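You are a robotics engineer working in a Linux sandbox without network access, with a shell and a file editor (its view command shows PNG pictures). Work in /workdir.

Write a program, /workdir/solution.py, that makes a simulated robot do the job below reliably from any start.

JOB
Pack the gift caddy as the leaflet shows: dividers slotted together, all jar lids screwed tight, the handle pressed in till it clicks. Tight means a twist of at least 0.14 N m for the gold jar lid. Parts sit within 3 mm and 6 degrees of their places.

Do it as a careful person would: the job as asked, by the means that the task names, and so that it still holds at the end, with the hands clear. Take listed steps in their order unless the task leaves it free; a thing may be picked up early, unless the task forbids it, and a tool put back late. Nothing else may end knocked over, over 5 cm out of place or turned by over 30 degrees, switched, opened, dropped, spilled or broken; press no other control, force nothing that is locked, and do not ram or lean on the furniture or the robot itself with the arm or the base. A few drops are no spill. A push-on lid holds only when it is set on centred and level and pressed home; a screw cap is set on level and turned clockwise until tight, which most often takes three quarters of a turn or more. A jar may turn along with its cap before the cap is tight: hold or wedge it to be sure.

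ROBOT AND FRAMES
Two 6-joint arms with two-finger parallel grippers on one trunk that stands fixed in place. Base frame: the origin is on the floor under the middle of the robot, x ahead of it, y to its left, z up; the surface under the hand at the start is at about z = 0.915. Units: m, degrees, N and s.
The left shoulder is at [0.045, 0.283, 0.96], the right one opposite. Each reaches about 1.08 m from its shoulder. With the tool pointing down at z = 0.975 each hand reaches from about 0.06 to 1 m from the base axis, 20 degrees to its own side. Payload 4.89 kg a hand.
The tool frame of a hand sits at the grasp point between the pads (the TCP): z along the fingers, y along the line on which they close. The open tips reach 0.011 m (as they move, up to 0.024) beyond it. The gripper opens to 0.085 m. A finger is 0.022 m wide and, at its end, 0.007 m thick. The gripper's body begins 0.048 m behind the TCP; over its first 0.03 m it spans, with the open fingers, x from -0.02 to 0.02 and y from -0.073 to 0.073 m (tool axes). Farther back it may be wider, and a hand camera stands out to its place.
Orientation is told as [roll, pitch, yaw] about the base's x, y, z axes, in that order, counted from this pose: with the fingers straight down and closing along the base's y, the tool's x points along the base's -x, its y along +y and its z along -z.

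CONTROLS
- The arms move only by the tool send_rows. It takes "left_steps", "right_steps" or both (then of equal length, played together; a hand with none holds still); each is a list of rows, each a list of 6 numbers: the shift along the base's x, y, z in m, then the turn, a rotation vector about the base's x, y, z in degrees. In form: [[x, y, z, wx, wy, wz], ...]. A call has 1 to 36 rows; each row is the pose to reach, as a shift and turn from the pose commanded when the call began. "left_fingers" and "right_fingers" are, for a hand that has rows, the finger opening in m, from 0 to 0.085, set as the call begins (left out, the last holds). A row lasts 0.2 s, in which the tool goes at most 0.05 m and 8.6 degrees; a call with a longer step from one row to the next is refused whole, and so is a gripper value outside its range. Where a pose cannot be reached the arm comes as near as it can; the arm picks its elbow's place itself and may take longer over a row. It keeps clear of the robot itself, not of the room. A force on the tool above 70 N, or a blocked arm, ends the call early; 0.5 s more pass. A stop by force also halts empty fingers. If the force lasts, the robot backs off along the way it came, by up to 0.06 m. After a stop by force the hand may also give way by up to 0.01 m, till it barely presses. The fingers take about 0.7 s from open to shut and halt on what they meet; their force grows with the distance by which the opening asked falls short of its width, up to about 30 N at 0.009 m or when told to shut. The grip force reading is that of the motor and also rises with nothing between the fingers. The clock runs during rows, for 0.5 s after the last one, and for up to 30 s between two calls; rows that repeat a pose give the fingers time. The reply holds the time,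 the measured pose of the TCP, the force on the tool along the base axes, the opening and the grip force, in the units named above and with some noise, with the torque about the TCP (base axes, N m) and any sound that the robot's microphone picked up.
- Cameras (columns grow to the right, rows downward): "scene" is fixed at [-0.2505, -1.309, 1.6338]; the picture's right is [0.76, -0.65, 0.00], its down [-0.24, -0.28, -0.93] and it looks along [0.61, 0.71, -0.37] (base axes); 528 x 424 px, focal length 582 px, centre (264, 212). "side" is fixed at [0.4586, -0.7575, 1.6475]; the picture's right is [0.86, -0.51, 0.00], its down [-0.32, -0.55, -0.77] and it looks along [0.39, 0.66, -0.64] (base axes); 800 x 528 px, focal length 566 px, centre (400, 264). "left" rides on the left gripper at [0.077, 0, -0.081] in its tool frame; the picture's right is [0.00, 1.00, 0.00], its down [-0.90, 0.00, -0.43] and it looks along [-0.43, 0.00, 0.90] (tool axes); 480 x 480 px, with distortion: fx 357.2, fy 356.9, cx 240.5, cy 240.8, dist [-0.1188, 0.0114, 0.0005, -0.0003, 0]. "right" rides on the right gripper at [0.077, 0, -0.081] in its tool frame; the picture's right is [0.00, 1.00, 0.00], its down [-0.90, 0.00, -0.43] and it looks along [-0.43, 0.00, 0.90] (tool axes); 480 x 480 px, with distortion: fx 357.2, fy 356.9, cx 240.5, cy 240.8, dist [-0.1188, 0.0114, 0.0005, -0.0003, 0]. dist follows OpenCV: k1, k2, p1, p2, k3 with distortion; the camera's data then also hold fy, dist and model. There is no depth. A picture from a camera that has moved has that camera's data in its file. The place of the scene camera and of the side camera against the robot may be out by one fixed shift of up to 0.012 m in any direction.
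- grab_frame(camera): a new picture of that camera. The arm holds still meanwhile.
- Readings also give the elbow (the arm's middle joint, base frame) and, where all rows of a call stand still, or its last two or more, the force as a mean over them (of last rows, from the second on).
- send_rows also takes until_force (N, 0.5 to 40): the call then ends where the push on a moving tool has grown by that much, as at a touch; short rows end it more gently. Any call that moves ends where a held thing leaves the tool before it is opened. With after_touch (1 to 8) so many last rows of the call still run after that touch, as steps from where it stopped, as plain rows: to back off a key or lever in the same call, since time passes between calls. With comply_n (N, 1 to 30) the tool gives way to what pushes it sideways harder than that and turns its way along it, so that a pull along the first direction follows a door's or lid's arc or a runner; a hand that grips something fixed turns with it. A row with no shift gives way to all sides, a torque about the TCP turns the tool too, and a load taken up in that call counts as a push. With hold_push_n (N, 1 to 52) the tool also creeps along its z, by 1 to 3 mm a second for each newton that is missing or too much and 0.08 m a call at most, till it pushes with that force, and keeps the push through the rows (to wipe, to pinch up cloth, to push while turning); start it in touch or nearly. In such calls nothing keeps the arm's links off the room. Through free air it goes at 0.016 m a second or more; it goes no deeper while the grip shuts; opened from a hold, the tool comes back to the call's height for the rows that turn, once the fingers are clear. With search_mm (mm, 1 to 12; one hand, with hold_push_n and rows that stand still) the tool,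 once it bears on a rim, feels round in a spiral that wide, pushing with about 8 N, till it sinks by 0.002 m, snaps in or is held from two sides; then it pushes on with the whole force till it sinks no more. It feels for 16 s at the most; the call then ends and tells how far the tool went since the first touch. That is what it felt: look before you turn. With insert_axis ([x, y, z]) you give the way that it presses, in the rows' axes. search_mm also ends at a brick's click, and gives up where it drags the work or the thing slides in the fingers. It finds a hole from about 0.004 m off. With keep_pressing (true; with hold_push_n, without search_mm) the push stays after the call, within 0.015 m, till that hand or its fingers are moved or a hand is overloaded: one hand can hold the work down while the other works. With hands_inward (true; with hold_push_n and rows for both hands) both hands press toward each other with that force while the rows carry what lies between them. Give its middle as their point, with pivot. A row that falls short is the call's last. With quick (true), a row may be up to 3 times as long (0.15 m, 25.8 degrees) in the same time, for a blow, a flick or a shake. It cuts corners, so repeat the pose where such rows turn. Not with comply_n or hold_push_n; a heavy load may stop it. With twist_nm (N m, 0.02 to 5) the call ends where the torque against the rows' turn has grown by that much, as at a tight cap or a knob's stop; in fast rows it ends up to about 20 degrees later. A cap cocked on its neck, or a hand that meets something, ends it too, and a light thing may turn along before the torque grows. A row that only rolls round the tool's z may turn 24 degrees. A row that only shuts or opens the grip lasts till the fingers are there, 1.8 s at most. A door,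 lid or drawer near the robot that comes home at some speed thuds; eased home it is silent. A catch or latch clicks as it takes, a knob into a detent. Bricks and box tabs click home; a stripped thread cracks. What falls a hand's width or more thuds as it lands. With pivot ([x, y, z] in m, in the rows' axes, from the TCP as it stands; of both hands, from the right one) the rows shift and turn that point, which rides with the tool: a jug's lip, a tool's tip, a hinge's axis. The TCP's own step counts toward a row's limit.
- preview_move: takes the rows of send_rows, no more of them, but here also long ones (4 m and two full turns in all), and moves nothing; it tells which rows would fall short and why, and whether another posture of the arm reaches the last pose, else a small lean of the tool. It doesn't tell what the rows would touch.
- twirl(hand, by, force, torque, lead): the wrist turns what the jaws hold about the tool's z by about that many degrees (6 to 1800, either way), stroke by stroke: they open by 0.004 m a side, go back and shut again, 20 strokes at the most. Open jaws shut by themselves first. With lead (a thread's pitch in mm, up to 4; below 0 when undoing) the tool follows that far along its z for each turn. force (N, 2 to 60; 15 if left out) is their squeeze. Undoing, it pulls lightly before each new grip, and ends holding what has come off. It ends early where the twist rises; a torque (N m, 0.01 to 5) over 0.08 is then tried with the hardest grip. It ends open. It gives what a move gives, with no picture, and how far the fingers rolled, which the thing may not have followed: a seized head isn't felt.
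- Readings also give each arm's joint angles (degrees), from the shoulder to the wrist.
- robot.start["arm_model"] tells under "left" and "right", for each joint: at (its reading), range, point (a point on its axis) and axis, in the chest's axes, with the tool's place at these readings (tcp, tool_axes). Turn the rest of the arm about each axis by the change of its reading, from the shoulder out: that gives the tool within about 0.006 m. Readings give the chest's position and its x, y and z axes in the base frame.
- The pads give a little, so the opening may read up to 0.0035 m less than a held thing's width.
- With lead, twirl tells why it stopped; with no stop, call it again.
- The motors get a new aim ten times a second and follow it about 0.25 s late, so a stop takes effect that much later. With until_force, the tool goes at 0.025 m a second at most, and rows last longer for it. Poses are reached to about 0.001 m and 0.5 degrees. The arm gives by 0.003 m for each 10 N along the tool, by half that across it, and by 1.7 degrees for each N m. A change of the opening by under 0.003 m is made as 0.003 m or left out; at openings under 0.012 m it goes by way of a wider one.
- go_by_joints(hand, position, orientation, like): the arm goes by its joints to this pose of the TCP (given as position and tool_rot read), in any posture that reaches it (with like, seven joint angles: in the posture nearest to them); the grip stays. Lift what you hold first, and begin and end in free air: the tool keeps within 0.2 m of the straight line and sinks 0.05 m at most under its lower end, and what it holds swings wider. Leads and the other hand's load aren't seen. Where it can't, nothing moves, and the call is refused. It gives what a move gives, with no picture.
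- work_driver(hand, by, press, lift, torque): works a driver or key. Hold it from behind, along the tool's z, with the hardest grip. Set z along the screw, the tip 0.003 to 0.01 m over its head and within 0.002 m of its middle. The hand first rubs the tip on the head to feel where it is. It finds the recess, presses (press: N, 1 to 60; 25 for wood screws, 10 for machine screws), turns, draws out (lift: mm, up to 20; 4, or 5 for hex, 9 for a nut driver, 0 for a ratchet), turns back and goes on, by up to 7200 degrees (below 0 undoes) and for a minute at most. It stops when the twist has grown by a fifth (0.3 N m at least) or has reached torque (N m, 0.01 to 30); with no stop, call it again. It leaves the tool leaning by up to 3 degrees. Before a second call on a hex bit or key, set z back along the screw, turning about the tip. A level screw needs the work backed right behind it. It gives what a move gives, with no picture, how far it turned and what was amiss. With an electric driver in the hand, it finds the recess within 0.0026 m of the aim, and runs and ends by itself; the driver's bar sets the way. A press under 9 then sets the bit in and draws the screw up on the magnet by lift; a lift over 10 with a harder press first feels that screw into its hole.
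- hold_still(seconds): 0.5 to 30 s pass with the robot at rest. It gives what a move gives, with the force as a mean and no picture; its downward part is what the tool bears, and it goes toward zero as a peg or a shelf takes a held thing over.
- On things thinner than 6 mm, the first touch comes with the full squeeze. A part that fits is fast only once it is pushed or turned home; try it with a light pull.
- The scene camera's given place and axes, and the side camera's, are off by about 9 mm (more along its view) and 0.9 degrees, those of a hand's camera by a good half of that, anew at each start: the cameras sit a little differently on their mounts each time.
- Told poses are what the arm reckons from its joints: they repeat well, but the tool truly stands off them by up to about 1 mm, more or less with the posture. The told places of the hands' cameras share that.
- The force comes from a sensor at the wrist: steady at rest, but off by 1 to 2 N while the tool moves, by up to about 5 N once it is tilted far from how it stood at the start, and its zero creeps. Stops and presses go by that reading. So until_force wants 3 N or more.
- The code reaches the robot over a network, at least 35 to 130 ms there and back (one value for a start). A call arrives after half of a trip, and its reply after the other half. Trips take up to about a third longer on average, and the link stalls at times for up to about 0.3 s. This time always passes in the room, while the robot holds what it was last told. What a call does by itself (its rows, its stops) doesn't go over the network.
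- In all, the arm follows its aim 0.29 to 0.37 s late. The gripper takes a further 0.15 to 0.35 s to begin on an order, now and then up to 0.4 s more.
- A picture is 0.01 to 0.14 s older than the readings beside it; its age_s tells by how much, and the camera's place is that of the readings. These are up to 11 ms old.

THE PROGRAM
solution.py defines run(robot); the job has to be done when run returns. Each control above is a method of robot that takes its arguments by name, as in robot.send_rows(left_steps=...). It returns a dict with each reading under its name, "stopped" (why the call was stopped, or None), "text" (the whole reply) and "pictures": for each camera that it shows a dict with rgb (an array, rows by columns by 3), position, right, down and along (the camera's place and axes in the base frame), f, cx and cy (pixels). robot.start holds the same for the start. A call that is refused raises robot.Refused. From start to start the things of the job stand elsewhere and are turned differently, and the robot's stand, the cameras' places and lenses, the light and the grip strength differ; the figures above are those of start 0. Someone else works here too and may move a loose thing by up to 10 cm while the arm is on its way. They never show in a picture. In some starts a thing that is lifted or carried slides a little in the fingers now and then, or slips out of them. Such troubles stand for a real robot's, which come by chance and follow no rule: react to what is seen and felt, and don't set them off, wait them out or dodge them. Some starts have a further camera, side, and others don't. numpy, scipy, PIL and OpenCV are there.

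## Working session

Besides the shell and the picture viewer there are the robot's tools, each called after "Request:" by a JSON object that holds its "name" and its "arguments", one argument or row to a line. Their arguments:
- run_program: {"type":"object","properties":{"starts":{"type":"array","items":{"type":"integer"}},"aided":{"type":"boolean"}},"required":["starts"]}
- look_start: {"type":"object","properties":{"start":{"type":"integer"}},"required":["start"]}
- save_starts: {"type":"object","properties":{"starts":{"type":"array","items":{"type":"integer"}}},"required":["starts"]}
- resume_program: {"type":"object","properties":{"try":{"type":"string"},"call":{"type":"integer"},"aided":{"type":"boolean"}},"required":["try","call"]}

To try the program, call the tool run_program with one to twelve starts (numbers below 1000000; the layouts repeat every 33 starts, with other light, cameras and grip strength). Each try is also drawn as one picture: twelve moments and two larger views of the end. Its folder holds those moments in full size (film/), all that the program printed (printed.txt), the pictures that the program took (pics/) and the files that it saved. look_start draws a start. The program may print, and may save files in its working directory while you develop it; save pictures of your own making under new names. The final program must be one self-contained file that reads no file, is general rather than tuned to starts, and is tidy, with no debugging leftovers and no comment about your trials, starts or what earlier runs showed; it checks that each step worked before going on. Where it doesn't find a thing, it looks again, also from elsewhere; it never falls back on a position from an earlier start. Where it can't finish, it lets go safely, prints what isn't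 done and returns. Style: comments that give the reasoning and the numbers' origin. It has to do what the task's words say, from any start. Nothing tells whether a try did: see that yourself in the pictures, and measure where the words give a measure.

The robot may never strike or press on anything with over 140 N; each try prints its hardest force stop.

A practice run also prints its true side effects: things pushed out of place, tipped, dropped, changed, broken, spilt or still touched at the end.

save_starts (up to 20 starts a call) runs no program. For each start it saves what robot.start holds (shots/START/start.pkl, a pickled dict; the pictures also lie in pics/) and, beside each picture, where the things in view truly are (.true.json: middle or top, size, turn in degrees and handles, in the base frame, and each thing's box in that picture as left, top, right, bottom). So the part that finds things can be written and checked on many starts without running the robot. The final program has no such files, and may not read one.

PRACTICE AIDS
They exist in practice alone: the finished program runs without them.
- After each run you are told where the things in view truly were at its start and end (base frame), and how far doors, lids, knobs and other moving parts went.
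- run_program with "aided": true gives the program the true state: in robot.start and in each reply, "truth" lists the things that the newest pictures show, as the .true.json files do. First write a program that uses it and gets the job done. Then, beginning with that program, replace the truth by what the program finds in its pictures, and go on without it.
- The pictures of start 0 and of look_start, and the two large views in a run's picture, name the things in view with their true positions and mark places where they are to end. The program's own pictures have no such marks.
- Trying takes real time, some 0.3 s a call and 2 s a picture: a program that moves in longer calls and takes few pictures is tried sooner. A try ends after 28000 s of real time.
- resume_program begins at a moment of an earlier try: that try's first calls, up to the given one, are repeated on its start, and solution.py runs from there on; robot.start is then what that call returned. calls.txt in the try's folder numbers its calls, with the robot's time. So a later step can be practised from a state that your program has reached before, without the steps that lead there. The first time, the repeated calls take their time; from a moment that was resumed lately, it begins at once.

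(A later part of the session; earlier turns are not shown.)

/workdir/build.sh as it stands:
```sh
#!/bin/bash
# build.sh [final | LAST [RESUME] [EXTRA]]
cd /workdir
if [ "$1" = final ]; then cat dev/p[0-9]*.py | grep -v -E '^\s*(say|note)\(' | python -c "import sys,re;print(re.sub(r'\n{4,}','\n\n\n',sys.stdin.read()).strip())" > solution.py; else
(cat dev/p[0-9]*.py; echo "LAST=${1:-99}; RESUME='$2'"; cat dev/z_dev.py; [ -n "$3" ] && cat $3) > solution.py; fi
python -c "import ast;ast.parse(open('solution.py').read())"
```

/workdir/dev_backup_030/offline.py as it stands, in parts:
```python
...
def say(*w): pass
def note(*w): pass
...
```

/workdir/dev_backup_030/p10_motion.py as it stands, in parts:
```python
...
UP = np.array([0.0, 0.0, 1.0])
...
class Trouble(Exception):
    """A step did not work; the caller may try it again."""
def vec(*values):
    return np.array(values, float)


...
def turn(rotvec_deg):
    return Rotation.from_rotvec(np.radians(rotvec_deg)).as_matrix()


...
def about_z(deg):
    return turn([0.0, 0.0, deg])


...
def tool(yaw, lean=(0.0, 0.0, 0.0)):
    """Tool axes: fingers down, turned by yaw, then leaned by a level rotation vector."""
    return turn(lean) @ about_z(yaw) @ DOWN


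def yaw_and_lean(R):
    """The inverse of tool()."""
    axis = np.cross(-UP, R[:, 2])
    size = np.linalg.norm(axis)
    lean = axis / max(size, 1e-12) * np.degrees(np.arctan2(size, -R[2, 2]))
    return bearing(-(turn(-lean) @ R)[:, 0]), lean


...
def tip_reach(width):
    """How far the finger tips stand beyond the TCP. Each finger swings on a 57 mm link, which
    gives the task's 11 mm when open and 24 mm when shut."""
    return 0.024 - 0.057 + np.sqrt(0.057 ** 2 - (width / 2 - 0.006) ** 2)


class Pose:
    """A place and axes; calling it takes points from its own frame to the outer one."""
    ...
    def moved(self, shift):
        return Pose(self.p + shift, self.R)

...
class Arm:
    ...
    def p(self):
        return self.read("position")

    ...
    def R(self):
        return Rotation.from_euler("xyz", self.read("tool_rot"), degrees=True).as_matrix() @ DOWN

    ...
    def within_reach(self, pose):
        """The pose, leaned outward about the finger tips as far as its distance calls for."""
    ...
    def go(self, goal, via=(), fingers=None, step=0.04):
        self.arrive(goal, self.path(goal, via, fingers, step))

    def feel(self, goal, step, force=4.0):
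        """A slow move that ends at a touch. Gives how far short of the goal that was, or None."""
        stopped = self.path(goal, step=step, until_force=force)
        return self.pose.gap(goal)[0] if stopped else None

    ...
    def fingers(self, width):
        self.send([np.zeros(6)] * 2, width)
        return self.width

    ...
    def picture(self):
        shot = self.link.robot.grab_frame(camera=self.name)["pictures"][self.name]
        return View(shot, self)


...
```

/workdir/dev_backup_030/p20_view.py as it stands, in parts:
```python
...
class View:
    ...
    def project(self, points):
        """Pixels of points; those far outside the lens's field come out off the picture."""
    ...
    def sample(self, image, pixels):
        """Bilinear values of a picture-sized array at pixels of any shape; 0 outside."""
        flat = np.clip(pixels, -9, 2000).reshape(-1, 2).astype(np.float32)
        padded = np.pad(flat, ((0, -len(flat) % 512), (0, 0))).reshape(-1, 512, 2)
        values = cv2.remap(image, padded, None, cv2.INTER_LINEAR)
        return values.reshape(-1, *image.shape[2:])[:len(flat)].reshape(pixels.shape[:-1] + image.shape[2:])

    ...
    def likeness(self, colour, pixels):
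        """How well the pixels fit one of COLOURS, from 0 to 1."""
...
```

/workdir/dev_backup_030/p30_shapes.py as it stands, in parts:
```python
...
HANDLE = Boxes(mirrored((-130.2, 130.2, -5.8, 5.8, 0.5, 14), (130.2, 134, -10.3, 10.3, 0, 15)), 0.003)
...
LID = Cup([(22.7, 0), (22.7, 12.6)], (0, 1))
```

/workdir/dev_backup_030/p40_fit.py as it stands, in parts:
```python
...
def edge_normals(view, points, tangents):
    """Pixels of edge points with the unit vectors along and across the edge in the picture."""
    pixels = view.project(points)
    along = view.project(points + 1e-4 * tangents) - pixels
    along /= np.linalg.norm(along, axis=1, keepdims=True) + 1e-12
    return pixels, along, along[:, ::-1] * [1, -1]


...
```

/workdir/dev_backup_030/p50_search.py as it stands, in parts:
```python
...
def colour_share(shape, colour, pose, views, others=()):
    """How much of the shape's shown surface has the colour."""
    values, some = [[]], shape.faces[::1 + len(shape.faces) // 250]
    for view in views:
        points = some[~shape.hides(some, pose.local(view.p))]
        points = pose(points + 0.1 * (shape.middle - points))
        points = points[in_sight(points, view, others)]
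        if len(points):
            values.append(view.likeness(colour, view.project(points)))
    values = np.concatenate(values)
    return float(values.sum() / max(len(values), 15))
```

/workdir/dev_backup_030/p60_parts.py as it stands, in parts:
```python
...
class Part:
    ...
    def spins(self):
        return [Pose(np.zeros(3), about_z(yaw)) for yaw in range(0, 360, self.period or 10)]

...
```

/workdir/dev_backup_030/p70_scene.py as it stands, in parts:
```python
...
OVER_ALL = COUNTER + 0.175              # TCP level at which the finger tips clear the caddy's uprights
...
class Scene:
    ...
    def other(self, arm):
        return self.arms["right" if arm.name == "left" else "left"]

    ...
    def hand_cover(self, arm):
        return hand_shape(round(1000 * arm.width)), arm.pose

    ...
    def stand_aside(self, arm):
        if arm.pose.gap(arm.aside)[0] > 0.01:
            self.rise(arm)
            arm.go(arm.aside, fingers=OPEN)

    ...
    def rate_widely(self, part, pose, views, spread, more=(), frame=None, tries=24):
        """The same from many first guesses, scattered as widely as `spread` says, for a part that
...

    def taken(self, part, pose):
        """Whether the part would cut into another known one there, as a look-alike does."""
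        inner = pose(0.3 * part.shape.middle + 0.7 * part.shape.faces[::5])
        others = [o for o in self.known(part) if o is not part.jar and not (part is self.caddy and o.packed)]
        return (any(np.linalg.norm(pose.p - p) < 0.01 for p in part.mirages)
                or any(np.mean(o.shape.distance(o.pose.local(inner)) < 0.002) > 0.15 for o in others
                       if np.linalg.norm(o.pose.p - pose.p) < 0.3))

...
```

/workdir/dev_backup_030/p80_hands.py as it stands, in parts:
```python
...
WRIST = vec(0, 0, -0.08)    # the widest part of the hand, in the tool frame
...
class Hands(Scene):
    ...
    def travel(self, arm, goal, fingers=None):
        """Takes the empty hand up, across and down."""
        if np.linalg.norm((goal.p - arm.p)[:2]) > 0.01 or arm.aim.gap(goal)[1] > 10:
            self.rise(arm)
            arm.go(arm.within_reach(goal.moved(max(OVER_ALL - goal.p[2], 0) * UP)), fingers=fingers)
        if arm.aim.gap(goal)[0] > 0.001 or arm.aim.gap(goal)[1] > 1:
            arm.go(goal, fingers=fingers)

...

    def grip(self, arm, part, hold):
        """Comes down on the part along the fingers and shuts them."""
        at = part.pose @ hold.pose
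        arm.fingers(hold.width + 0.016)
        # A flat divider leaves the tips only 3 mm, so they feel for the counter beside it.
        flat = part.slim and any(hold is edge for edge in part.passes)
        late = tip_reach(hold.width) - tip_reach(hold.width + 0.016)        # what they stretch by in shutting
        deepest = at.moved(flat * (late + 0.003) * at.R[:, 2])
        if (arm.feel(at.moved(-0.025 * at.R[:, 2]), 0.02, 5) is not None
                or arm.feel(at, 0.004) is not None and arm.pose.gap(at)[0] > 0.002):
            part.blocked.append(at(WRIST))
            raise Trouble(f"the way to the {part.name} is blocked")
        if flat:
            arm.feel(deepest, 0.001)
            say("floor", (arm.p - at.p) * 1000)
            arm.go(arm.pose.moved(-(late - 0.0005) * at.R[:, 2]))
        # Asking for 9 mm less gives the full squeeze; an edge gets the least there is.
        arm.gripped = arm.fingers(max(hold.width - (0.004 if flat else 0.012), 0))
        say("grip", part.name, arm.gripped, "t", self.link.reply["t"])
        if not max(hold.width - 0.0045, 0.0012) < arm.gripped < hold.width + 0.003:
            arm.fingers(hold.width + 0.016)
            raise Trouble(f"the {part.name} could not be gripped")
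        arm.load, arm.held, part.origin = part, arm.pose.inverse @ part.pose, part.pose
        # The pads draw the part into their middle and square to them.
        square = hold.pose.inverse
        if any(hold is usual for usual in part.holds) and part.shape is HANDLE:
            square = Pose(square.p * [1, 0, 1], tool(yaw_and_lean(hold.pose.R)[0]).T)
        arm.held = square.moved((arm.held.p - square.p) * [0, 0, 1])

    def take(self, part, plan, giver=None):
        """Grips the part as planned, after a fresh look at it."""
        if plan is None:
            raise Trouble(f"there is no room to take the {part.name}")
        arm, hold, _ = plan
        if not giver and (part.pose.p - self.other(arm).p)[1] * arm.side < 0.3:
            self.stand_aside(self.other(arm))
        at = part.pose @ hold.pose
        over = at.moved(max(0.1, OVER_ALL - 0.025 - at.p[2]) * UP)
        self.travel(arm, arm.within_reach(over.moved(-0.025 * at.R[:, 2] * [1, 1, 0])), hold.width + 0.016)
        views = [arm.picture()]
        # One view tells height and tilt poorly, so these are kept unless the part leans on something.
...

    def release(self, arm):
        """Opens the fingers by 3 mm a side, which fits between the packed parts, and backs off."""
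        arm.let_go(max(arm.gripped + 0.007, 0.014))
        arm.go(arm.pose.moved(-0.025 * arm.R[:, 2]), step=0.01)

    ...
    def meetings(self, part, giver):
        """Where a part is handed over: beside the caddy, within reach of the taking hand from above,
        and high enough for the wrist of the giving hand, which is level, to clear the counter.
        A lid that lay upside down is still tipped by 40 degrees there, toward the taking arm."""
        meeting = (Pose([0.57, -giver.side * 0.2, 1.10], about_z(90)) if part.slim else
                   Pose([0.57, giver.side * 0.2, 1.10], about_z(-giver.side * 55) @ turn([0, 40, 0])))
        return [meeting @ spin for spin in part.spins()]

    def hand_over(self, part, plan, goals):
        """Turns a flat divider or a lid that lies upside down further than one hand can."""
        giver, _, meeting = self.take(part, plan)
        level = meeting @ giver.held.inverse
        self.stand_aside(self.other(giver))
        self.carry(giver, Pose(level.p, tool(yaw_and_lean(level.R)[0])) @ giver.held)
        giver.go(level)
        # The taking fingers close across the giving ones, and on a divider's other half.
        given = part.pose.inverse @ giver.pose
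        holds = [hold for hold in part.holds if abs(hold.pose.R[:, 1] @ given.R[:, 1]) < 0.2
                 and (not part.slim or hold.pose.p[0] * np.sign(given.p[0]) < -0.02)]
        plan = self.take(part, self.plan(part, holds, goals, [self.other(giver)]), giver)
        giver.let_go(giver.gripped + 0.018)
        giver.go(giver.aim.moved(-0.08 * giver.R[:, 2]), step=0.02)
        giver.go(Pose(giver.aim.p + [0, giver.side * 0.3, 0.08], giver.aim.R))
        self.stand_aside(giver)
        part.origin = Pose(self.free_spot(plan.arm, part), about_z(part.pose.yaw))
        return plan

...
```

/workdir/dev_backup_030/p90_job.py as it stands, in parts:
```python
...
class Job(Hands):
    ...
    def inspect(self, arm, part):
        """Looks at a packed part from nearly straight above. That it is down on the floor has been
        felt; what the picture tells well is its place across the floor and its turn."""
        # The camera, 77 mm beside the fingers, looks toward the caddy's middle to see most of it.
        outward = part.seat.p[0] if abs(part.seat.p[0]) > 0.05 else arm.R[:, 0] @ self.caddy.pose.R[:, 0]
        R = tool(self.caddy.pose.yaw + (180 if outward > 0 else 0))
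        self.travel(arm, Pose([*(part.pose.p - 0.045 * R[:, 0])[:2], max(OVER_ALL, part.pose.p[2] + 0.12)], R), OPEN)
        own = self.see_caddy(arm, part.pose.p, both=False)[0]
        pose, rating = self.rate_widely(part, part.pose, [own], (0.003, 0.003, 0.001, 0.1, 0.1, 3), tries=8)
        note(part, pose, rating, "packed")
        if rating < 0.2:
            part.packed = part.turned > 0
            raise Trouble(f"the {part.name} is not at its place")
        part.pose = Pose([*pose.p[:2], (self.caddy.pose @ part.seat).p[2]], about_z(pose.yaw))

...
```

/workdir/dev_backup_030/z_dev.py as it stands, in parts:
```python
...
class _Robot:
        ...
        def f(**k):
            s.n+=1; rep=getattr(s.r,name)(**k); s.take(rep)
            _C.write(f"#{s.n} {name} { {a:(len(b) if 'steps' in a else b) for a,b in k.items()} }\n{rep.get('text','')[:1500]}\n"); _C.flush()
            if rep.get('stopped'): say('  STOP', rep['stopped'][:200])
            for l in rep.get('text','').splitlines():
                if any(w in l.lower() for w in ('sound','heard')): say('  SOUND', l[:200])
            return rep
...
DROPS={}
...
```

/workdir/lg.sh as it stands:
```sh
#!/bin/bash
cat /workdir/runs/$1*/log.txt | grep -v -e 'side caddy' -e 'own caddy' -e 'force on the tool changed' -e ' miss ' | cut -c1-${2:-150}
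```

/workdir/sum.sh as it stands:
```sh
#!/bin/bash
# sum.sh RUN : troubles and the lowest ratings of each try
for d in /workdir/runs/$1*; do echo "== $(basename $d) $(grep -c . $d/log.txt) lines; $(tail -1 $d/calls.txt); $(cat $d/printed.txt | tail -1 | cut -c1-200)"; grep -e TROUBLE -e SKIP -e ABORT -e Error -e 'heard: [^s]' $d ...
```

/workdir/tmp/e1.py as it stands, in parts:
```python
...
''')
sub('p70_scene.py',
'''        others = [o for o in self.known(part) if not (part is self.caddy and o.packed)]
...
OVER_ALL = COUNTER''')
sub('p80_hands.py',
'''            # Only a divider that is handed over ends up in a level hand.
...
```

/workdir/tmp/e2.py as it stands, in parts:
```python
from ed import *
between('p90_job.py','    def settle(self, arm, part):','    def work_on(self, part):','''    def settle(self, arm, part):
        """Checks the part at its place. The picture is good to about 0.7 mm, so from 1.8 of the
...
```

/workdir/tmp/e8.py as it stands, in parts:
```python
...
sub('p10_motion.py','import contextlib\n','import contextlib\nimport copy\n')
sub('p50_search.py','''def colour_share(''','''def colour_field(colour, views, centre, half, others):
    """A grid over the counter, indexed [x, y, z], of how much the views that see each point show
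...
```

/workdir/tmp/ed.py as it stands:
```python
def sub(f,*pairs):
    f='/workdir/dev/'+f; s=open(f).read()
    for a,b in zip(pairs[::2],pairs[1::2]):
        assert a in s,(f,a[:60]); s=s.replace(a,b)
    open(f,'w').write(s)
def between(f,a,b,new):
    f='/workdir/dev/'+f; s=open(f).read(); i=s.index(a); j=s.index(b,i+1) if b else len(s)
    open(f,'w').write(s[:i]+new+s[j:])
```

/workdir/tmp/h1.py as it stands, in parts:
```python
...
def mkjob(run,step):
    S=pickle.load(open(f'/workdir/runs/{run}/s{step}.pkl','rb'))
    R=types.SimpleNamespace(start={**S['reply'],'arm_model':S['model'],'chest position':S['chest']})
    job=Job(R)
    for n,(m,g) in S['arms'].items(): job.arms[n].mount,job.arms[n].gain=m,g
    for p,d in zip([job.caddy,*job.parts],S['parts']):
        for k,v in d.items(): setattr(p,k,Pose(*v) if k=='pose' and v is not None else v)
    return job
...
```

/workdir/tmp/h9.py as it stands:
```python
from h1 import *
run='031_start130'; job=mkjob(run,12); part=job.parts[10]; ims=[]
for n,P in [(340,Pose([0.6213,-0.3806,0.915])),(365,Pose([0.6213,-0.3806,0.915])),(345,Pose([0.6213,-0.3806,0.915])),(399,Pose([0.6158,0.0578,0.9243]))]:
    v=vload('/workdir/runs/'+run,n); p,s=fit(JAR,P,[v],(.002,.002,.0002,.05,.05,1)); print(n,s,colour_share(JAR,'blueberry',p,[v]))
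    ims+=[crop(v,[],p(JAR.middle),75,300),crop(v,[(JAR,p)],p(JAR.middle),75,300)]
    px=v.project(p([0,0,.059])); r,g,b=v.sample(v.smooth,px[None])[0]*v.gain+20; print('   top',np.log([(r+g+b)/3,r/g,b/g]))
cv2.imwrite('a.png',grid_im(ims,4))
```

View /workdir/tmp/a.png

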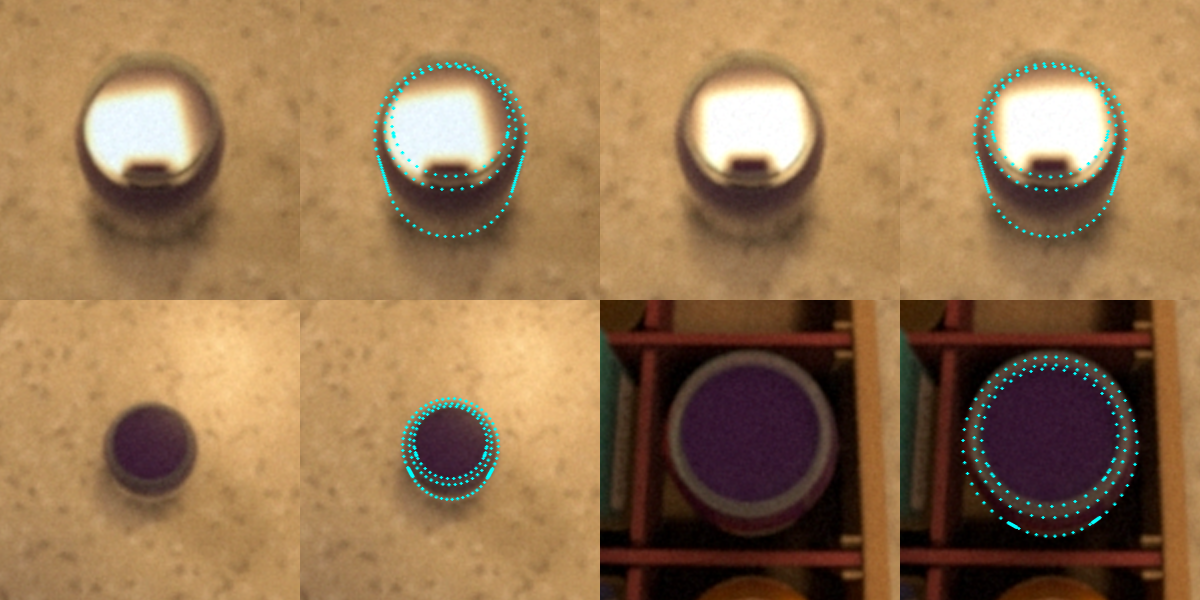

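```bash
cd /workdir/tmp && python - <<'EOF'
from ed import *
sub('p50_search.py','''    """How much of the shape's shown surface has the colour."""''','''    """How much of the shape's shown surface has the colour, leaving out the white glare of lamps."""''',
'''            values.append(view.likeness(colour, view.project(points)))
''','''            pixels = view.project(points)
            tint = view.likeness(colour, pixels)
            values.append(tint[(tint > 0.5) | (view.sample(view.smooth, pixels).min(-1) < 200)])
''')
sub('p70_scene.py','''    def taken(self, part, pose):''','''    def confirm(self, arm, part, view, spread, more=()):
        """Fits a part near where it should be in a hand's view; None if it is not there. A lamp
        mirrored in its top can spoil a view, so a poor one is repeated from 5 cm aside."""
        here, least = arm.aim, 0.26 if part.shape is LID else 0.19      # an empty spot stays under that
        pose, rating = self.rate_widely(part, part.pose, [view], spread, more, tries=12)
        if rating < 1.4 * least:
            note(part, pose, rating, "poor")
            arm.go(here.moved(vec(-0.05, 0, 0.03)))
            pose, rating = max((pose, rating), self.rate_widely(part, part.pose, [arm.picture()], spread, more, tries=12),
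                               key=lambda f: f[1])
            arm.go(here)
        note(part, pose, rating, "packed" if part.packed else "hover")
        return pose if rating > least else None

    def taken(self, part, pose):''')
between('p80_hands.py','    def grip(self, arm','    def release(self','''    def grip(self, arm, part, hold):
        """Comes down on the part along the fingers and shuts them."""
        at, down = part.pose @ hold.pose, part.pose.R @ hold.pose.R[:, 2]
        # A flat divider leaves the tips only 3 mm, so they feel for what it lies on. With one end
        # on the board, that may be 9 mm from where the pictures put it.
        flat = part.slim and any(hold is edge for edge in part.passes)
        last = at.moved(-0.01 * flat * down)
        arm.fingers(hold.width + 0.016)
        if arm.feel(at.moved(-0.025 * down), 0.02, 5) is not None or (arm.feel(last, 0.004) or 0) > 0.002:
            part.blocked.append(at(WRIST))
            raise Trouble(f"the way to the {part.name} is blocked")
        if flat:
            late = tip_reach(hold.width) - tip_reach(hold.width + 0.016)        # what they stretch by in shutting
            arm.feel(at.moved((late + 0.012) * down), 0.001)
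            say("floor", (arm.p - at.p) * 1000)
            arm.go(arm.pose.moved(-(late - 0.0005) * down))
        # Asking for 9 mm less gives the full squeeze; an edge gets the least there is.
        asked = max(hold.width - (0.004 if flat else 0.012), 0)
        arm.gripped = arm.fingers(asked)
        say("grip", part.name, arm.gripped, "t", self.link.reply["t"])
        if not max(hold.width - 0.0045, asked + 0.0012) < arm.gripped < hold.width + 0.003:
            arm.fingers(hold.width + 0.016)
            part.blocked.append(at(WRIST))
            raise Trouble(f"the {part.name} could not be gripped")
        arm.load, arm.held, part.origin = part, arm.pose.inverse @ part.pose, part.pose
        # The pads draw the part into their middle and square to them.
        square = hold.pose.inverse
        if any(hold is usual for usual in part.holds) and part.shape is HANDLE:
            square = Pose(square.p * [1, 0, 1], tool(yaw_and_lean(hold.pose.R)[0]).T)
        arm.held = square.moved((arm.held.p - square.p) * [0, 0, not flat])

    def take(self, part, plan, giver=None):
        """Grips the part as planned, after a fresh look at it."""
        if plan is None:
            raise Trouble(f"there is no room to take the {part.name}")
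        arm, hold, _ = plan
        if not giver and (part.pose.p - self.other(arm).p)[1] * arm.side < 0.3:
            self.stand_aside(self.other(arm))
        at = part.pose @ hold.pose
        over = at.moved(max(0.1, OVER_ALL - 0.025 - at.p[2]) * UP)
        self.travel(arm, arm.within_reach(over.moved(-0.025 * at.R[:, 2] * [1, 1, 0])), hold.width + 0.016)
        # One view tells height and tilt poorly, so these are kept unless the part leans on something.
        rise, tilt = (0.0002, 0.05) if np.abs(part.pose.R[2]).max() > 0.9995 else (0.002, 3)
        if giver:
            pose = self.confirm(arm, part, arm.picture(), (0.005, 0.005, rise, tilt, tilt, 4), [self.hand_cover(giver)])
        else:
            pose = self.confirm(arm, part, arm.picture(), (0.003, 0.003, rise, tilt, tilt, 2))
        if pose is None:
            raise Trouble(f"the {part.name} is not where it was")
        if part.slim and pose.tilt < 35:
            pose = pose.moved((part.pose.p - pose.p) @ pose.R[:, 0] * pose.R[:, 0])     # nor does it show its ends well
        part.pose = pose
        self.grip(arm, part, hold)
        part.mirages, part.blocked = [], []
        return plan

''')
between('p80_hands.py','        meeting = (Pose([0.57','    def hand_over','''        if part.slim:       # the second place brings a hold on its far end within the giver's reach
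            meetings = [Pose([0.57, -giver.side * y, 1.10], about_z(90)) for y in (0.2, 0.16)]
        else:
            meetings = [Pose([0.57, giver.side * 0.2, 1.10], about_z(-giver.side * 55) @ turn([0, 40, 0]))]
        return [meeting @ spin for meeting in meetings for spin in part.spins()]

''')
sub('p90_job.py','''        pose, rating = self.rate_widely(part, part.pose, [own], (0.003, 0.003, 0.001, 0.1, 0.1, 3), tries=8)
        note(part, pose, rating, "packed")
        if rating < 0.2:
''','''        pose = self.confirm(arm, part, own, (0.003, 0.003, 0.001, 0.1, 0.1, 3))
        if pose is None:
''')
EOF
python h9.py | grep -v top; cat > h10.py <<'EOF'
from h1 import *
import offline
offline.say=lambda *w: print('     ',*(w[0] if isinstance(w[0],tuple) else w))
job=mkjob('031_start113',4); part=job.parts[2]; giver=job.arms['left']
for yaw in (55.3,235.3):
  for t in (90,-90):
    part.pose=Pose([0.7529,0.1986,0.9165],about_z(yaw)@turn([t,0,0])); part.blocked=[]
    for k in range(2):
        plan=job.plan(part,part.passes,job.meetings(part,giver),[giver]); at=part.pose@plan.hold.pose; part.blocked.append(at(WRIST))
        print(at.p,(plan.goal@plan.hold.pose).p,plan.goal.p)
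EOF
python h10.py
```

```text
340 0.5097812414169312 0.10521964860867851
365 0.5751237273216248 0.12891407385468484
345 0.5266488194465637 0.43393767766262353
399 0.5124795436859131 0.6230419604346539
      plan short divider 2 9.85 left [55. -0. -0.  0.] [ 90.  -0. -90.   0.] 0
[0.7912 0.2171 0.937 ] [ 0.5495 -0.163   1.121 ] [ 0.57 -0.2   1.1 ]
      plan short divider 2 11.25 left [55. -0. -0.  0.] [ 90.  -0. -90.   0.] 0
[0.7491 0.1562 0.937 ] [ 0.5495 -0.197   1.121 ] [ 0.57 -0.16  1.1 ]
      plan short divider 2 9.89 left [55.  0.  0. -0.] [-90.  -0. -90.   0.] 0
[0.7146 0.1801 0.937 ] [ 0.5495 -0.163   1.121 ] [ 0.57 -0.2   1.1 ]
      plan short divider 2 21.89 left [55.  0.  0. -0.] [-90.  -0. -90.   0.] 0
[0.7146 0.1801 0.937 ] [ 0.5495 -0.163   1.121 ] [ 0.57 -0.2   1.1 ]
      plan short divider 2 9.89 left [55.  0.  0. -0.] [-90.  -0. -90.   0.] 0
[0.7146 0.1801 0.937 ] [ 0.5495 -0.163   1.121 ] [ 0.57 -0.2   1.1 ]
      plan short divider 2 21.89 left [55.  0.  0. -0.] [-90.  -0. -90.   0.] 0
[0.7146 0.1801 0.937 ] [ 0.5495 -0.163   1.121 ] [ 0.57 -0.2   1.1 ]
      plan short divider 2 9.85 left [55. -0. -0.  0.] [ 90.  -0. -90.   0.] 0
[0.7912 0.2171 0.937 ] [ 0.5495 -0.163   1.121 ] [ 0.57 -0.2   1.1 ]
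      plan short divider 2 11.25 left [55. -0. -0.  0.] [ 90.  -0. -90.   0.] 0
[0.7491 0.1562 0.937 ] [ 0.5495 -0.197   1.121 ] [ 0.57 -0.16  1.1 ]
```

```bash
cd /workdir/tmp && python - <<'EOF'
from ed import *
sub('p50_search.py','''    """How much of the shape's shown surface has the colour, leaving out the white glare of lamps."""''','''    """How much of the shape's shown surface has the colour."""''',
'''            pixels = view.project(points)
            tint = view.likeness(colour, pixels)
            values.append(tint[(tint > 0.5) | (view.sample(view.smooth, pixels).min(-1) < 200)])
''','''            values.append(view.likeness(colour, view.project(points)))
''')
EOF
cd .. && cat > dev/x11.py <<'EOF'
MAXT=9; MAXP=4
DROPS.update({'short divider 3':[0.45]})
EOF
./build.sh 6 "" dev/x11.py
```

```text
(no output)
```

Request:
{"name": "run_program", "arguments": {
  "starts": [113],
  "aided": true
}}

```text
start 113: the program ran to its end; ended at 478 s after 201 calls; force stops 0; side effects: none; picture: runs/032_start113/film.png
truly, at the start (base frame, m): pine gift caddy middle [0.743, 0.028, 0.983], turned 162.0 degrees; long card divider middle [0.871, 0.38, 0.945], turned -93.0 degrees; short card divider middle [0.814, 0.453, 0.945], turned -93.0 degrees; short card divider middle [0.76, 0.455, 0.945], turned -93.0 degrees; short card divider middle [0.705, 0.458, 0.945], turned -93.0 degrees; strawberry jam jar middle [0.833, -0.459, 0.957], turned -95.0 degrees; apricot jam jar middle [0.845, -0.319, 0.957], turned -95.0 degrees; blueberry jam jar middle [0.827, -0.528, 0.957], turned -95.0 degrees; mint jelly jar middle [0.839, -0.389, 0.957], turned -95.0 degrees; maple syrup bottle middle [0.917, -0.36, 0.97], turned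 -95.0 degrees; blue tea tin middle [0.735, 0.311, 0.962], turned -93.0 degrees; teal cocoa tin middle [0.811, 0.308, 0.962], turned -93.0 degrees; honey bottle middle [0.906, -0.5, 0.97], turned -95.0 degrees; gold jar lid middle [0.773, -0.313, 0.93], turned -95.0 degrees; gold jar lid middle [0.767, -0.383, 0.93], turned -95.0 degrees; gold jar lid middle [0.761, -0.453, 0.93], turned -95.0 degrees
truly, at the end (base frame, m): pine gift caddy middle [0.586, 0.03, 0.983], turned 90.0 degrees; long card divider middle [0.587, 0.03, 0.944], turned 90.0 degrees; short card divider middle [0.586, 0.09, 0.944], turned -180.0 degrees; short card divider middle [0.587, 0.03, 0.944], turned -180.0 degrees; short card divider middle [0.587, -0.03, 0.944], turned -180.0 degrees; strawberry jam jar middle [0.833, -0.459, 0.957], turned -95.0 degrees; apricot jam jar middle [0.845, -0.319, 0.957], turned -95.0 degrees; blueberry jam jar middle [0.827, -0.528, 0.957], turned -95.0 degrees; mint jelly jar middle [0.839, -0.389, 0.957], turned -95.0 degrees; maple syrup bottle middle [0.917, -0.36, 0.97], turned -95.0 degrees; blue tea tin middle [0.735, 0.311, 0.962], turned -93.0 degrees; teal cocoa tin middle [0.811, 0.308, 0.962], turned -93.0 degrees; honey bottle middle [0.906, -0.5, 0.97], turned -95.0 degrees; gold jar lid middle [0.773, -0.313, 0.93], turned -95.0 degrees; gold jar lid middle [0.767, -0.383, 0.93], turned -95.0 degrees; gold jar lid middle [0.761, -0.453, 0.93], turned -95.0 degrees
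```

```bash
cd /workdir && ./lg.sh 032 150 | grep -v -e rivals -e STOP | awk -F'[# ]' '$2>=120' | head -70
```

```text
#123 packed short divider 1 r=0.66 [ 0.5879 -0.0311  0.9231] 0.0 t0.0 err [ 0.9 -0.1 -0. ] 0.0 tilt 0
#123 seat error [ 1.1694 -0.4435  0.    ] 0.1051
#123 ==== step 4 t 276.7000 cpu 36
#123 plan short divider 2 0.5300 left [87.  0.  0. -0.] [ 0.  0. -0.  0.] 0
#126 hover short divider 2 r=0.83 [0.7597 0.4552 0.924 ] 87.1 t0.0 err [ 0.7  0.2 -0.1] 0.1 tilt 0
#130 grip short divider 2 0.0029 t 291.7000
#135 held short divider 2 r=0.63 [ 0.1  0.5 -0. ]
#135 held short divider 2 r=0.63 [0.5866 0.0293 0.9788] 0.4 t0.1 err [-0.4  0.3 -0.3] 0.4 tilt 0
#139 down [-0.199  -0.1128  0.0548] [0.  0.5 1.5]
#144 packed short divider 2 r=0.59 [0.5826 0.0302 0.9234] 0.0 t0.1 err [-4.4  0.2  0.3] 0.0 tilt 0
#144 seat error [-4.2042  0.7754  0.    ] 0.0927
#144 ==== step 5 t 324.6000 cpu 37
#144 plan short divider 3 1.5600 left [87. -8.  0.  0.] [ 0. -0.  8.  0.] 0
#148 hover short divider 3 r=0.83 [0.8145 0.4519 0.924 ] 87.1 t0.0 err [ 0.5 -1.1 -0.1] 0.1 tilt 0
#152 grip short divider 3 0.0029 t 344.1000
#156 TROUBLE Trouble('the short divider 3 was dropped (test) at 21/47') t 353.7000
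#165  short divider 3 r=0.86 [0.8262 0.2393 0.9231] 12.0 t97.3 err [-0.4  0.  -1.5] 0.0 tilt 99
#165 plan short divider 3 10.8300 left [12.  8. -1.  0.] [ 90.  -0. -90.   0.] 0
#168 hover short divider 3 r=0.78 [0.8258 0.2393 0.9237] 12.0 t97.5 err [-0.8  0.1 -1. ] -0.0 tilt 99
#172 floor [-0.288   0.2991 -0.767 ]
#174 grip short divider 3 0.0419 t 399.6000
#177 plan short divider 3 1.6000 right [90. -8.  0.  0.] [ 0. -0.  8.  0.] 0
#179 hover short divider 3 r=0.76 [ 0.5729 -0.1551  1.0991] 87.6 t0.2 err [-0.   4.9  0. ] -0.4 tilt 0
#183 grip short divider 3 0.0029 t 427.5000
#192 held short divider 3 r=0.62 [-0.6  0.6  0.4]
#192 held short divider 3 r=0.62 [0.5875 0.0895 0.9789] -0.1 t0.1 err [ 0.4  0.5 -1.2] -0.1 tilt 0
#196 down [-0.0043 -0.0701 -0.7639] [-0.5 -0.5  1.2]
#201 packed short divider 3 r=0.60 [0.587  0.0905 0.9238] 0.2 t0.1 err [1.  0.6 0.7] 0.2 tilt 0
#201 seat error [0.636  0.3728 0.    ] 0.1278
```

```bash
cd /workdir && ls runs | tail -3 && cp -r dev dev_backup_032 && ./build.sh 99 "" dev/x0.py && tail -2 solution.py
```

```text
031_start128
031_start130
032_start113
        say(traceback.format_exc()[-900:]); print(traceback.format_exc()[-200:])
MAXT=9; MAXP=5
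```

Request:
{"name": "run_program", "arguments": {
  "starts": [131,132,133,134,136,137]
}}

```text
start 131: the program ran to its end; ended at 1815 s after 740 calls; force stops 0; side effects: none; picture: runs/033_start131/film.png
truly, at the start (base frame, m): pine gift caddy middle [0.745, 0.093, 0.983], turned -6.0 degrees; long card divider middle [0.881, 0.458, 0.945], turned -81.0 degrees; short card divider middle [0.811, 0.518, 0.945], turned -81.0 degrees; short card divider middle [0.757, 0.509, 0.945], turned -81.0 degrees; short card divider middle [0.703, 0.501, 0.945], turned -81.0 degrees; strawberry jam jar middle [0.828, -0.401, 0.957], turned -87.0 degrees; apricot jam jar middle [0.819, -0.261, 0.957], turned -87.0 degrees; blueberry jam jar middle [0.835, -0.487, 0.957], turned -135.0 degrees; mint jelly jar middle [0.823, -0.331, 0.957], turned -87.0 degrees; maple syrup bottle middle [0.897, -0.292, 0.97], turned -87.0 degrees; blue tea tin middle [0.762, 0.363, 0.962], turned -81.0 degrees; teal cocoa tin middle [0.837, 0.375, 0.962], turned -81.0 degrees; honey bottle middle [0.906, -0.432, 0.97], turned -87.0 degrees; gold jar lid middle [0.747, -0.266, 0.93], turned -87.0 degrees; gold jar lid middle [0.751, -0.336, 0.93], turned -87.0 degrees; gold jar lid middle [0.756, -0.406, 0.93], turned -87.0 degrees
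truly, at the end (base frame, m): pine gift caddy middle [0.586, 0.031, 0.983], turned 90.0 degrees; long card divider middle [0.586, 0.031, 0.944], turned 90.0 degrees; short card divider middle [0.586, 0.092, 0.944], turned 180.0 degrees; short card divider middle [0.586, 0.032, 0.944], turned 180.0 degrees; short card divider middle [0.586, -0.029, 0.944], turned 180.0 degrees; strawberry jam jar middle [0.616, -0.059, 0.956], turned -46.0 degrees; apricot jam jar middle [0.616, 0.003, 0.956], turned -128.0 degrees; blueberry jam jar middle [0.617, 0.062, 0.956], turned -81.0 degrees; mint jelly jar middle [0.617, 0.12, 0.956], turned -115.0 degrees; maple syrup bottle middle [0.556, -0.059, 0.969], turned -117.0 degrees; blue tea tin middle [0.556, 0.002, 0.961], turned 180.0 degrees; teal cocoa tin middle [0.556, 0.061, 0.961], turned -90.0 degrees; honey bottle middle [0.556, 0.121, 0.969], turned -38.0 degrees; gold jar lid middle [0.617, 0.062, 0.986], turned 26.0 degrees; gold jar lid middle [0.617, 0.12, 0.986], turned 105.0 degrees; gold jar lid middle [0.616, 0.003, 0.986], turned 91.0 degrees
The caddy is packed.

start 132: the program ran to its end; ended at 1449 s after 640 calls; force stops 0; side effects: none; picture: runs/033_start132/film.png
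truly, at the start (base frame, m): pine gift caddy middle [0.733, 0.084, 0.983], turned -172.0 degrees; long card divider middle [0.884, 0.473, 0.945], turned -81.0 degrees; short card divider middle [0.814, 0.533, 0.945], turned -81.0 degrees; short card divider middle [0.76, 0.524, 0.945], turned -81.0 degrees; short card divider middle [0.705, 0.515, 0.945], turned -81.0 degrees; strawberry jam jar middle [0.853, -0.345, 0.957], turned -85.0 degrees; apricot jam jar middle [0.841, -0.206, 0.957], turned -85.0 degrees; blueberry jam jar middle [0.85, -0.443, 0.957], turned 177.0 degrees; mint jelly jar middle [0.847, -0.276, 0.957], turned -85.0 degrees; maple syrup bottle middle [0.92, -0.234, 0.97], turned -85.0 degrees; blue tea tin middle [0.766, 0.378, 0.962], turned -81.0 degrees; teal cocoa tin middle [0.841, 0.39, 0.962], turned -81.0 degrees; honey bottle middle [0.917, -0.4, 0.97], turned 97.0 degrees; gold jar lid middle [0.769, -0.212, 0.93], turned -85.0 degrees; gold jar lid middle [0.775, -0.282, 0.93], turned -85.0 degrees; gold jar lid middle [0.781, -0.352, 0.93], turned -85.0 degrees
truly, at the end (base frame, m): pine gift caddy middle [0.586, 0.031, 0.983], turned 90.0 degrees; long card divider middle [0.586, 0.031, 0.944], turned 90.0 degrees; short card divider middle [0.586, -0.029, 0.944], turned -180.0 degrees; short card divider middle [0.586, 0.032, 0.944], turned -180.0 degrees; short card divider middle [0.586, 0.091, 0.944], turned -180.0 degrees; strawberry jam jar middle [0.616, -0.059, 0.956], turned -54.0 degrees; apricot jam jar middle [0.616, 0.002, 0.956], turned -63.0 degrees; blueberry jam jar middle [0.616, 0.062, 0.956], turned -139.0 degrees; mint jelly jar middle [0.616, 0.121, 0.956], turned -117.0 degrees; maple syrup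 bottle middle [0.555, -0.058, 0.969], turned -95.0 degrees; blue tea tin middle [0.555, 0.001, 0.961], turned -180.0 degrees; teal cocoa tin middle [0.555, 0.061, 0.961], turned -90.0 degrees; honey bottle middle [0.554, 0.122, 0.969], turned 146.0 degrees; gold jar lid middle [0.616, 0.062, 0.986], turned 40.0 degrees; gold jar lid middle [0.616, -0.059, 0.986], turned 72.0 degrees; gold jar lid middle [0.616, 0.002, 0.986], turned 63.0 degrees
The caddy is packed.

start 133: the program ran to its end; ended at 1490 s after 656 calls; force stops 0; side effects: none; picture: runs/033_start133/film.png
truly, at the start (base frame, m): pine gift caddy middle [0.718, 0.072, 0.983], turned -166.0 degrees; long card divider middle [0.863, 0.456, 0.945], turned -102.0 degrees; short card divider middle [0.819, 0.537, 0.945], turned -102.0 degrees; short card divider middle [0.765, 0.549, 0.945], turned -102.0 degrees; short card divider middle [0.711, 0.56, 0.945], turned -102.0 degrees; strawberry jam jar middle [0.832, -0.36, 0.957], turned -90.0 degrees; apricot jam jar middle [0.832, -0.22, 0.957], turned -90.0 degrees; blueberry jam jar middle [0.83, -0.447, 0.957], turned -27.0 degrees; mint jelly jar middle [0.832, -0.29, 0.957], turned -90.0 degrees; maple syrup bottle middle [0.908, -0.255, 0.97], turned -90.0 degrees; blue tea tin middle [0.718, 0.41, 0.962], turned -102.0 degrees; teal cocoa tin middle [0.792, 0.395, 0.962], turned -102.0 degrees; honey bottle middle [0.915, -0.429, 0.97], turned -117.0 degrees; gold jar lid middle [0.76, -0.22, 0.93], turned -90.0 degrees; gold jar lid middle [0.76, -0.29, 0.93], turned -90.0 degrees; gold jar lid middle [0.76, -0.36, 0.93], turned -90.0 degrees
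truly, at the end (base frame, m): pine gift caddy middle [0.587, 0.03, 0.983], turned 90.0 degrees; long card divider middle [0.587, 0.03, 0.944], turned 90.0 degrees; short card divider middle [0.587, 0.091, 0.944], turned 180.0 degrees; short card divider middle [0.587, 0.031, 0.944], turned -180.0 degrees; short card divider middle [0.586, -0.03, 0.944], turned 180.0 degrees; strawberry jam jar middle [0.617, -0.06, 0.956], turned -46.0 degrees; apricot jam jar middle [0.617, 0.0, 0.956], turned -61.0 degrees; blueberry jam jar middle [0.618, 0.06, 0.956], turned 14.0 degrees; mint jelly jar middle [0.617, 0.12, 0.956], turned -120.0 degrees; maple syrup bottle middle [0.556, -0.059, 0.969], turned -105.0 degrees; blue tea tin middle [0.556, 0.001, 0.961], turned -180.0 degrees; teal cocoa tin middle [0.556, 0.06, 0.961], turned -90.0 degrees; honey bottle middle [0.555, 0.12, 0.969], turned -62.0 degrees; gold jar lid middle [0.617, 0.0, 0.986], turned 33.0 degrees; gold jar lid middle [0.617, -0.06, 0.986], turned 67.0 degrees; gold jar lid middle [0.618, 0.06, 0.986], turned 54.0 degrees
The caddy is packed.

start 134: the program ran to its end; ended at 1378 s after 581 calls; force stops 0; side effects: none; picture: runs/033_start134/film.png
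truly, at the start (base frame, m): pine gift caddy middle [0.771, 0.236, 0.983], turned -86.0 degrees; long card divider middle [0.905, 0.575, 0.945], turned -98.0 degrees; short card divider middle [0.856, 0.653, 0.945], turned -98.0 degrees; short card divider middle [0.801, 0.661, 0.945], turned -98.0 degrees; short card divider middle [0.747, 0.668, 0.945], turned -98.0 degrees; strawberry jam jar middle [0.83, -0.235, 0.957], turned -93.0 degrees; apricot jam jar middle [0.838, -0.096, 0.957], turned -93.0 degrees; blueberry jam jar middle [0.813, -0.327, 0.957], turned 96.0 degrees; mint jelly jar middle [0.834, -0.165, 0.957], turned -93.0 degrees; maple syrup bottle middle [0.912, -0.135, 0.97], turned -93.0 degrees; blue tea tin middle [0.764, 0.52, 0.962], turned -98.0 degrees; teal cocoa tin middle [0.839, 0.509, 0.962], turned -98.0 degrees; honey bottle middle [0.904, -0.275, 0.97], turned -93.0 degrees; gold jar lid middle [0.766, -0.091, 0.93], turned -93.0 degrees; gold jar lid middle [0.762, -0.161, 0.93], turned -93.0 degrees; gold jar lid middle [0.758, -0.231, 0.93], turned -93.0 degrees
truly, at the end (base frame, m): pine gift caddy middle [0.586, 0.031, 0.983], turned 90.0 degrees; long card divider middle [0.586, 0.031, 0.944], turned 90.0 degrees; short card divider middle [0.587, -0.028, 0.944], turned -180.0 degrees; short card divider middle [0.586, 0.031, 0.944], turned -180.0 degrees; short card divider middle [0.586, 0.091, 0.944], turned -180.0 degrees; strawberry jam jar middle [0.617, -0.061, 0.956], turned -68.0 degrees; apricot jam jar middle [0.617, 0.001, 0.956], turned -75.0 degrees; blueberry jam jar middle [0.617, 0.062, 0.956], turned 125.0 degrees; mint jelly jar middle [0.616, 0.122, 0.956], turned -134.0 degrees; maple syrup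 bottle middle [0.556, -0.059, 0.969], turned -104.0 degrees; blue tea tin middle [0.556, -0.001, 0.961], turned -180.0 degrees; teal cocoa tin middle [0.556, 0.062, 0.961], turned -90.0 degrees; honey bottle middle [0.555, 0.122, 0.969], turned -53.0 degrees; gold jar lid middle [0.617, -0.061, 0.986], turned 12.0 degrees; gold jar lid middle [0.616, 0.122, 0.986], turned 79.0 degrees; gold jar lid middle [0.617, 0.062, 0.986], turned 11.0 degrees
The caddy is packed.

start 136: the program ran to its end; ended at 1440 s after 625 calls; force stops 0; side effects: none; picture: runs/033_start136/film.png
truly, at the start (base frame, m): pine gift caddy middle [0.747, 0.168, 0.983], turned 15.0 degrees; long card divider middle [0.879, 0.593, 0.945], turned -81.0 degrees; short card divider middle [0.809, 0.652, 0.945], turned -81.0 degrees; short card divider middle [0.755, 0.644, 0.945], turned -81.0 degrees; short card divider middle [0.7, 0.635, 0.945], turned -81.0 degrees; strawberry jam jar middle [0.838, -0.25, 0.957], turned -94.0 degrees; apricot jam jar middle [0.847, -0.111, 0.957], turned -94.0 degrees; blueberry jam jar middle [0.925, -0.36, 0.957], turned 171.0 degrees; mint jelly jar middle [0.842, -0.181, 0.957], turned -94.0 degrees; maple syrup bottle middle [0.921, -0.151, 0.97], turned -94.0 degrees; blue tea tin middle [0.761, 0.498, 0.962], turned -81.0 degrees; teal cocoa tin middle [0.836, 0.51, 0.962], turned -81.0 degrees; honey bottle middle [0.911, -0.29, 0.97], turned -94.0 degrees; gold jar lid middle [0.775, -0.106, 0.93], turned -94.0 degrees; gold jar lid middle [0.771, -0.176, 0.93], turned -94.0 degrees; gold jar lid middle [0.766, -0.246, 0.93], turned -94.0 degrees
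truly, at the end (base frame, m): pine gift caddy middle [0.585, 0.029, 0.983], turned 90.0 degrees; long card divider middle [0.586, 0.029, 0.944], turned 90.0 degrees; short card divider middle [0.586, 0.029, 0.944], turned 180.0 degrees; short card divider middle [0.585, 0.09, 0.944], turned 180.0 degrees; short card divider middle [0.586, -0.03, 0.944], turned 180.0 degrees; strawberry jam jar middle [0.617, -0.062, 0.956], turned -64.0 degrees; apricot jam jar middle [0.616, 0.0, 0.956], turned -74.0 degrees; blueberry jam jar middle [0.615, 0.059, 0.956], turned -153.0 degrees; mint jelly jar middle [0.617, 0.119, 0.956], turned -135.0 degrees; maple syrup bottle middle [0.555, -0.062, 0.969], turned -104.0 degrees; blue tea tin middle [0.555, -0.002, 0.961], turned 180.0 degrees; teal cocoa tin middle [0.555, 0.06, 0.961], turned -90.0 degrees; honey bottle middle [0.555, 0.12, 0.969], turned -55.0 degrees; gold jar lid middle [0.616, 0.0, 0.986], turned -69.0 degrees; gold jar lid middle [0.617, 0.119, 0.986], turned 75.0 degrees; gold jar lid middle [0.615, 0.059, 0.986], turned 9.0 degrees
The caddy is packed.

start 137: the program ran to its end; ended at 1436 s after 607 calls; force stops 0; side effects: none; picture: runs/033_start137/film.png
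truly, at the start (base frame, m): pine gift caddy middle [0.75, 0.013, 0.983], turned 40.0 degrees; long card divider middle [0.874, 0.387, 0.945], turned -93.0 degrees; short card divider middle [0.818, 0.461, 0.945], turned -93.0 degrees; short card divider middle [0.763, 0.464, 0.945], turned -93.0 degrees; short card divider middle [0.708, 0.467, 0.945], turned -93.0 degrees; strawberry jam jar middle [0.829, -0.424, 0.957], turned -83.0 degrees; apricot jam jar middle [0.813, -0.285, 0.957], turned -83.0 degrees; blueberry jam jar middle [0.837, -0.494, 0.957], turned -83.0 degrees; mint jelly jar middle [0.821, -0.354, 0.957], turned -83.0 degrees; maple syrup bottle middle [0.893, -0.311, 0.97], turned -83.0 degrees; blue tea tin middle [0.738, 0.32, 0.962], turned -93.0 degrees; teal cocoa tin middle [0.813, 0.316, 0.962], turned -93.0 degrees; honey bottle middle [0.923, -0.42, 0.97], turned -173.0 degrees; gold jar lid middle [0.742, -0.293, 0.93], turned -83.0 degrees; gold jar lid middle [0.75, -0.363, 0.93], turned -83.0 degrees; gold jar lid middle [0.758, -0.432, 0.93], turned -83.0 degrees
truly, at the end (base frame, m): pine gift caddy middle [0.587, 0.03, 0.983], turned 90.0 degrees; long card divider middle [0.587, 0.03, 0.944], turned 90.0 degrees; short card divider middle [0.587, 0.09, 0.944], turned 180.0 degrees; short card divider middle [0.587, 0.029, 0.944], turned 180.0 degrees; short card divider middle [0.587, -0.031, 0.944], turned -180.0 degrees; strawberry jam jar middle [0.618, -0.061, 0.956], turned -47.0 degrees; apricot jam jar middle [0.618, -0.001, 0.956], turned -53.0 degrees; blueberry jam jar middle [0.617, 0.06, 0.956], turned -34.0 degrees; mint jelly jar middle [0.618, 0.12, 0.956], turned -107.0 degrees; maple syrup bottle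 middle [0.557, -0.062, 0.969], turned -114.0 degrees; blue tea tin middle [0.556, -0.002, 0.961], turned 180.0 degrees; teal cocoa tin middle [0.557, 0.059, 0.961], turned -89.0 degrees; honey bottle middle [0.557, 0.121, 0.969], turned -123.0 degrees; gold jar lid middle [0.617, 0.06, 0.986], turned 51.0 degrees; gold jar lid middle [0.618, -0.001, 0.986], turned 69.0 degrees; gold jar lid middle [0.618, -0.061, 0.986], turned 60.0 degrees
The caddy is packed.
```

```bash
cd /workdir && ./sum.sh 033; grep -h poor runs/033*/log.txt | cut -c1-100
```

```text
== 033_start131 457 lines; 740 1815.3 s send_rows; The caddy is packed.
#67 TROUBLE Trouble('the way to the long divider is blocked') t 152.8000
#312 TROUBLE Trouble('the apricot jar slipped out of the hand') t 748.7000
#329 TROUBLE Trouble('the apricot jar slipped out of the hand') t 795.6000
#703 TROUBLE Trouble('the handle does not lie in its forks') t 1719.6000
== 033_start132 405 lines; 640 1448.6 s send_rows; The caddy is packed.
== 033_start133 416 lines; 656 1490.0 s send_rows; The caddy is packed.
#177 TROUBLE Trouble('the tea tin slipped out of the hand') t 391.6000
#194 TROUBLE Trouble('the tea tin slipped out of the hand') t 433.4000
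== 033_start134 384 lines; 581 1377.9 s send_rows; The caddy is packed.
== 033_start136 404 lines; 625 1440.1 s send_rows; The caddy is packed.
#67 TROUBLE Trouble('the way to the long divider is blocked') t 147.7000
== 033_start137 398 lines; 607 1436.0 s send_rows; The caddy is packed.
#300 TROUBLE Trouble('the mint jar slipped out of the hand') t 695.9000
#245 poor honey r=0.24 [0.5618 0.1173 0.924 ] 50.4 t0.0 
#670 poor honey r=0.25 [0.5566 0.1222 0.9241] 50.1 t0.1 
#420 poor lid 2 r=0.29 [0.6158 0.0012 0.9802] 51.1 t0.1 
#542 poor lid 4 r=0.29 [0.6182 0.1243 0.9794] 40.2 t0.1 
#589 poor lid 4 r=0.33 [0.6153 0.1221 0.9825] 45.0 t0.2 
```

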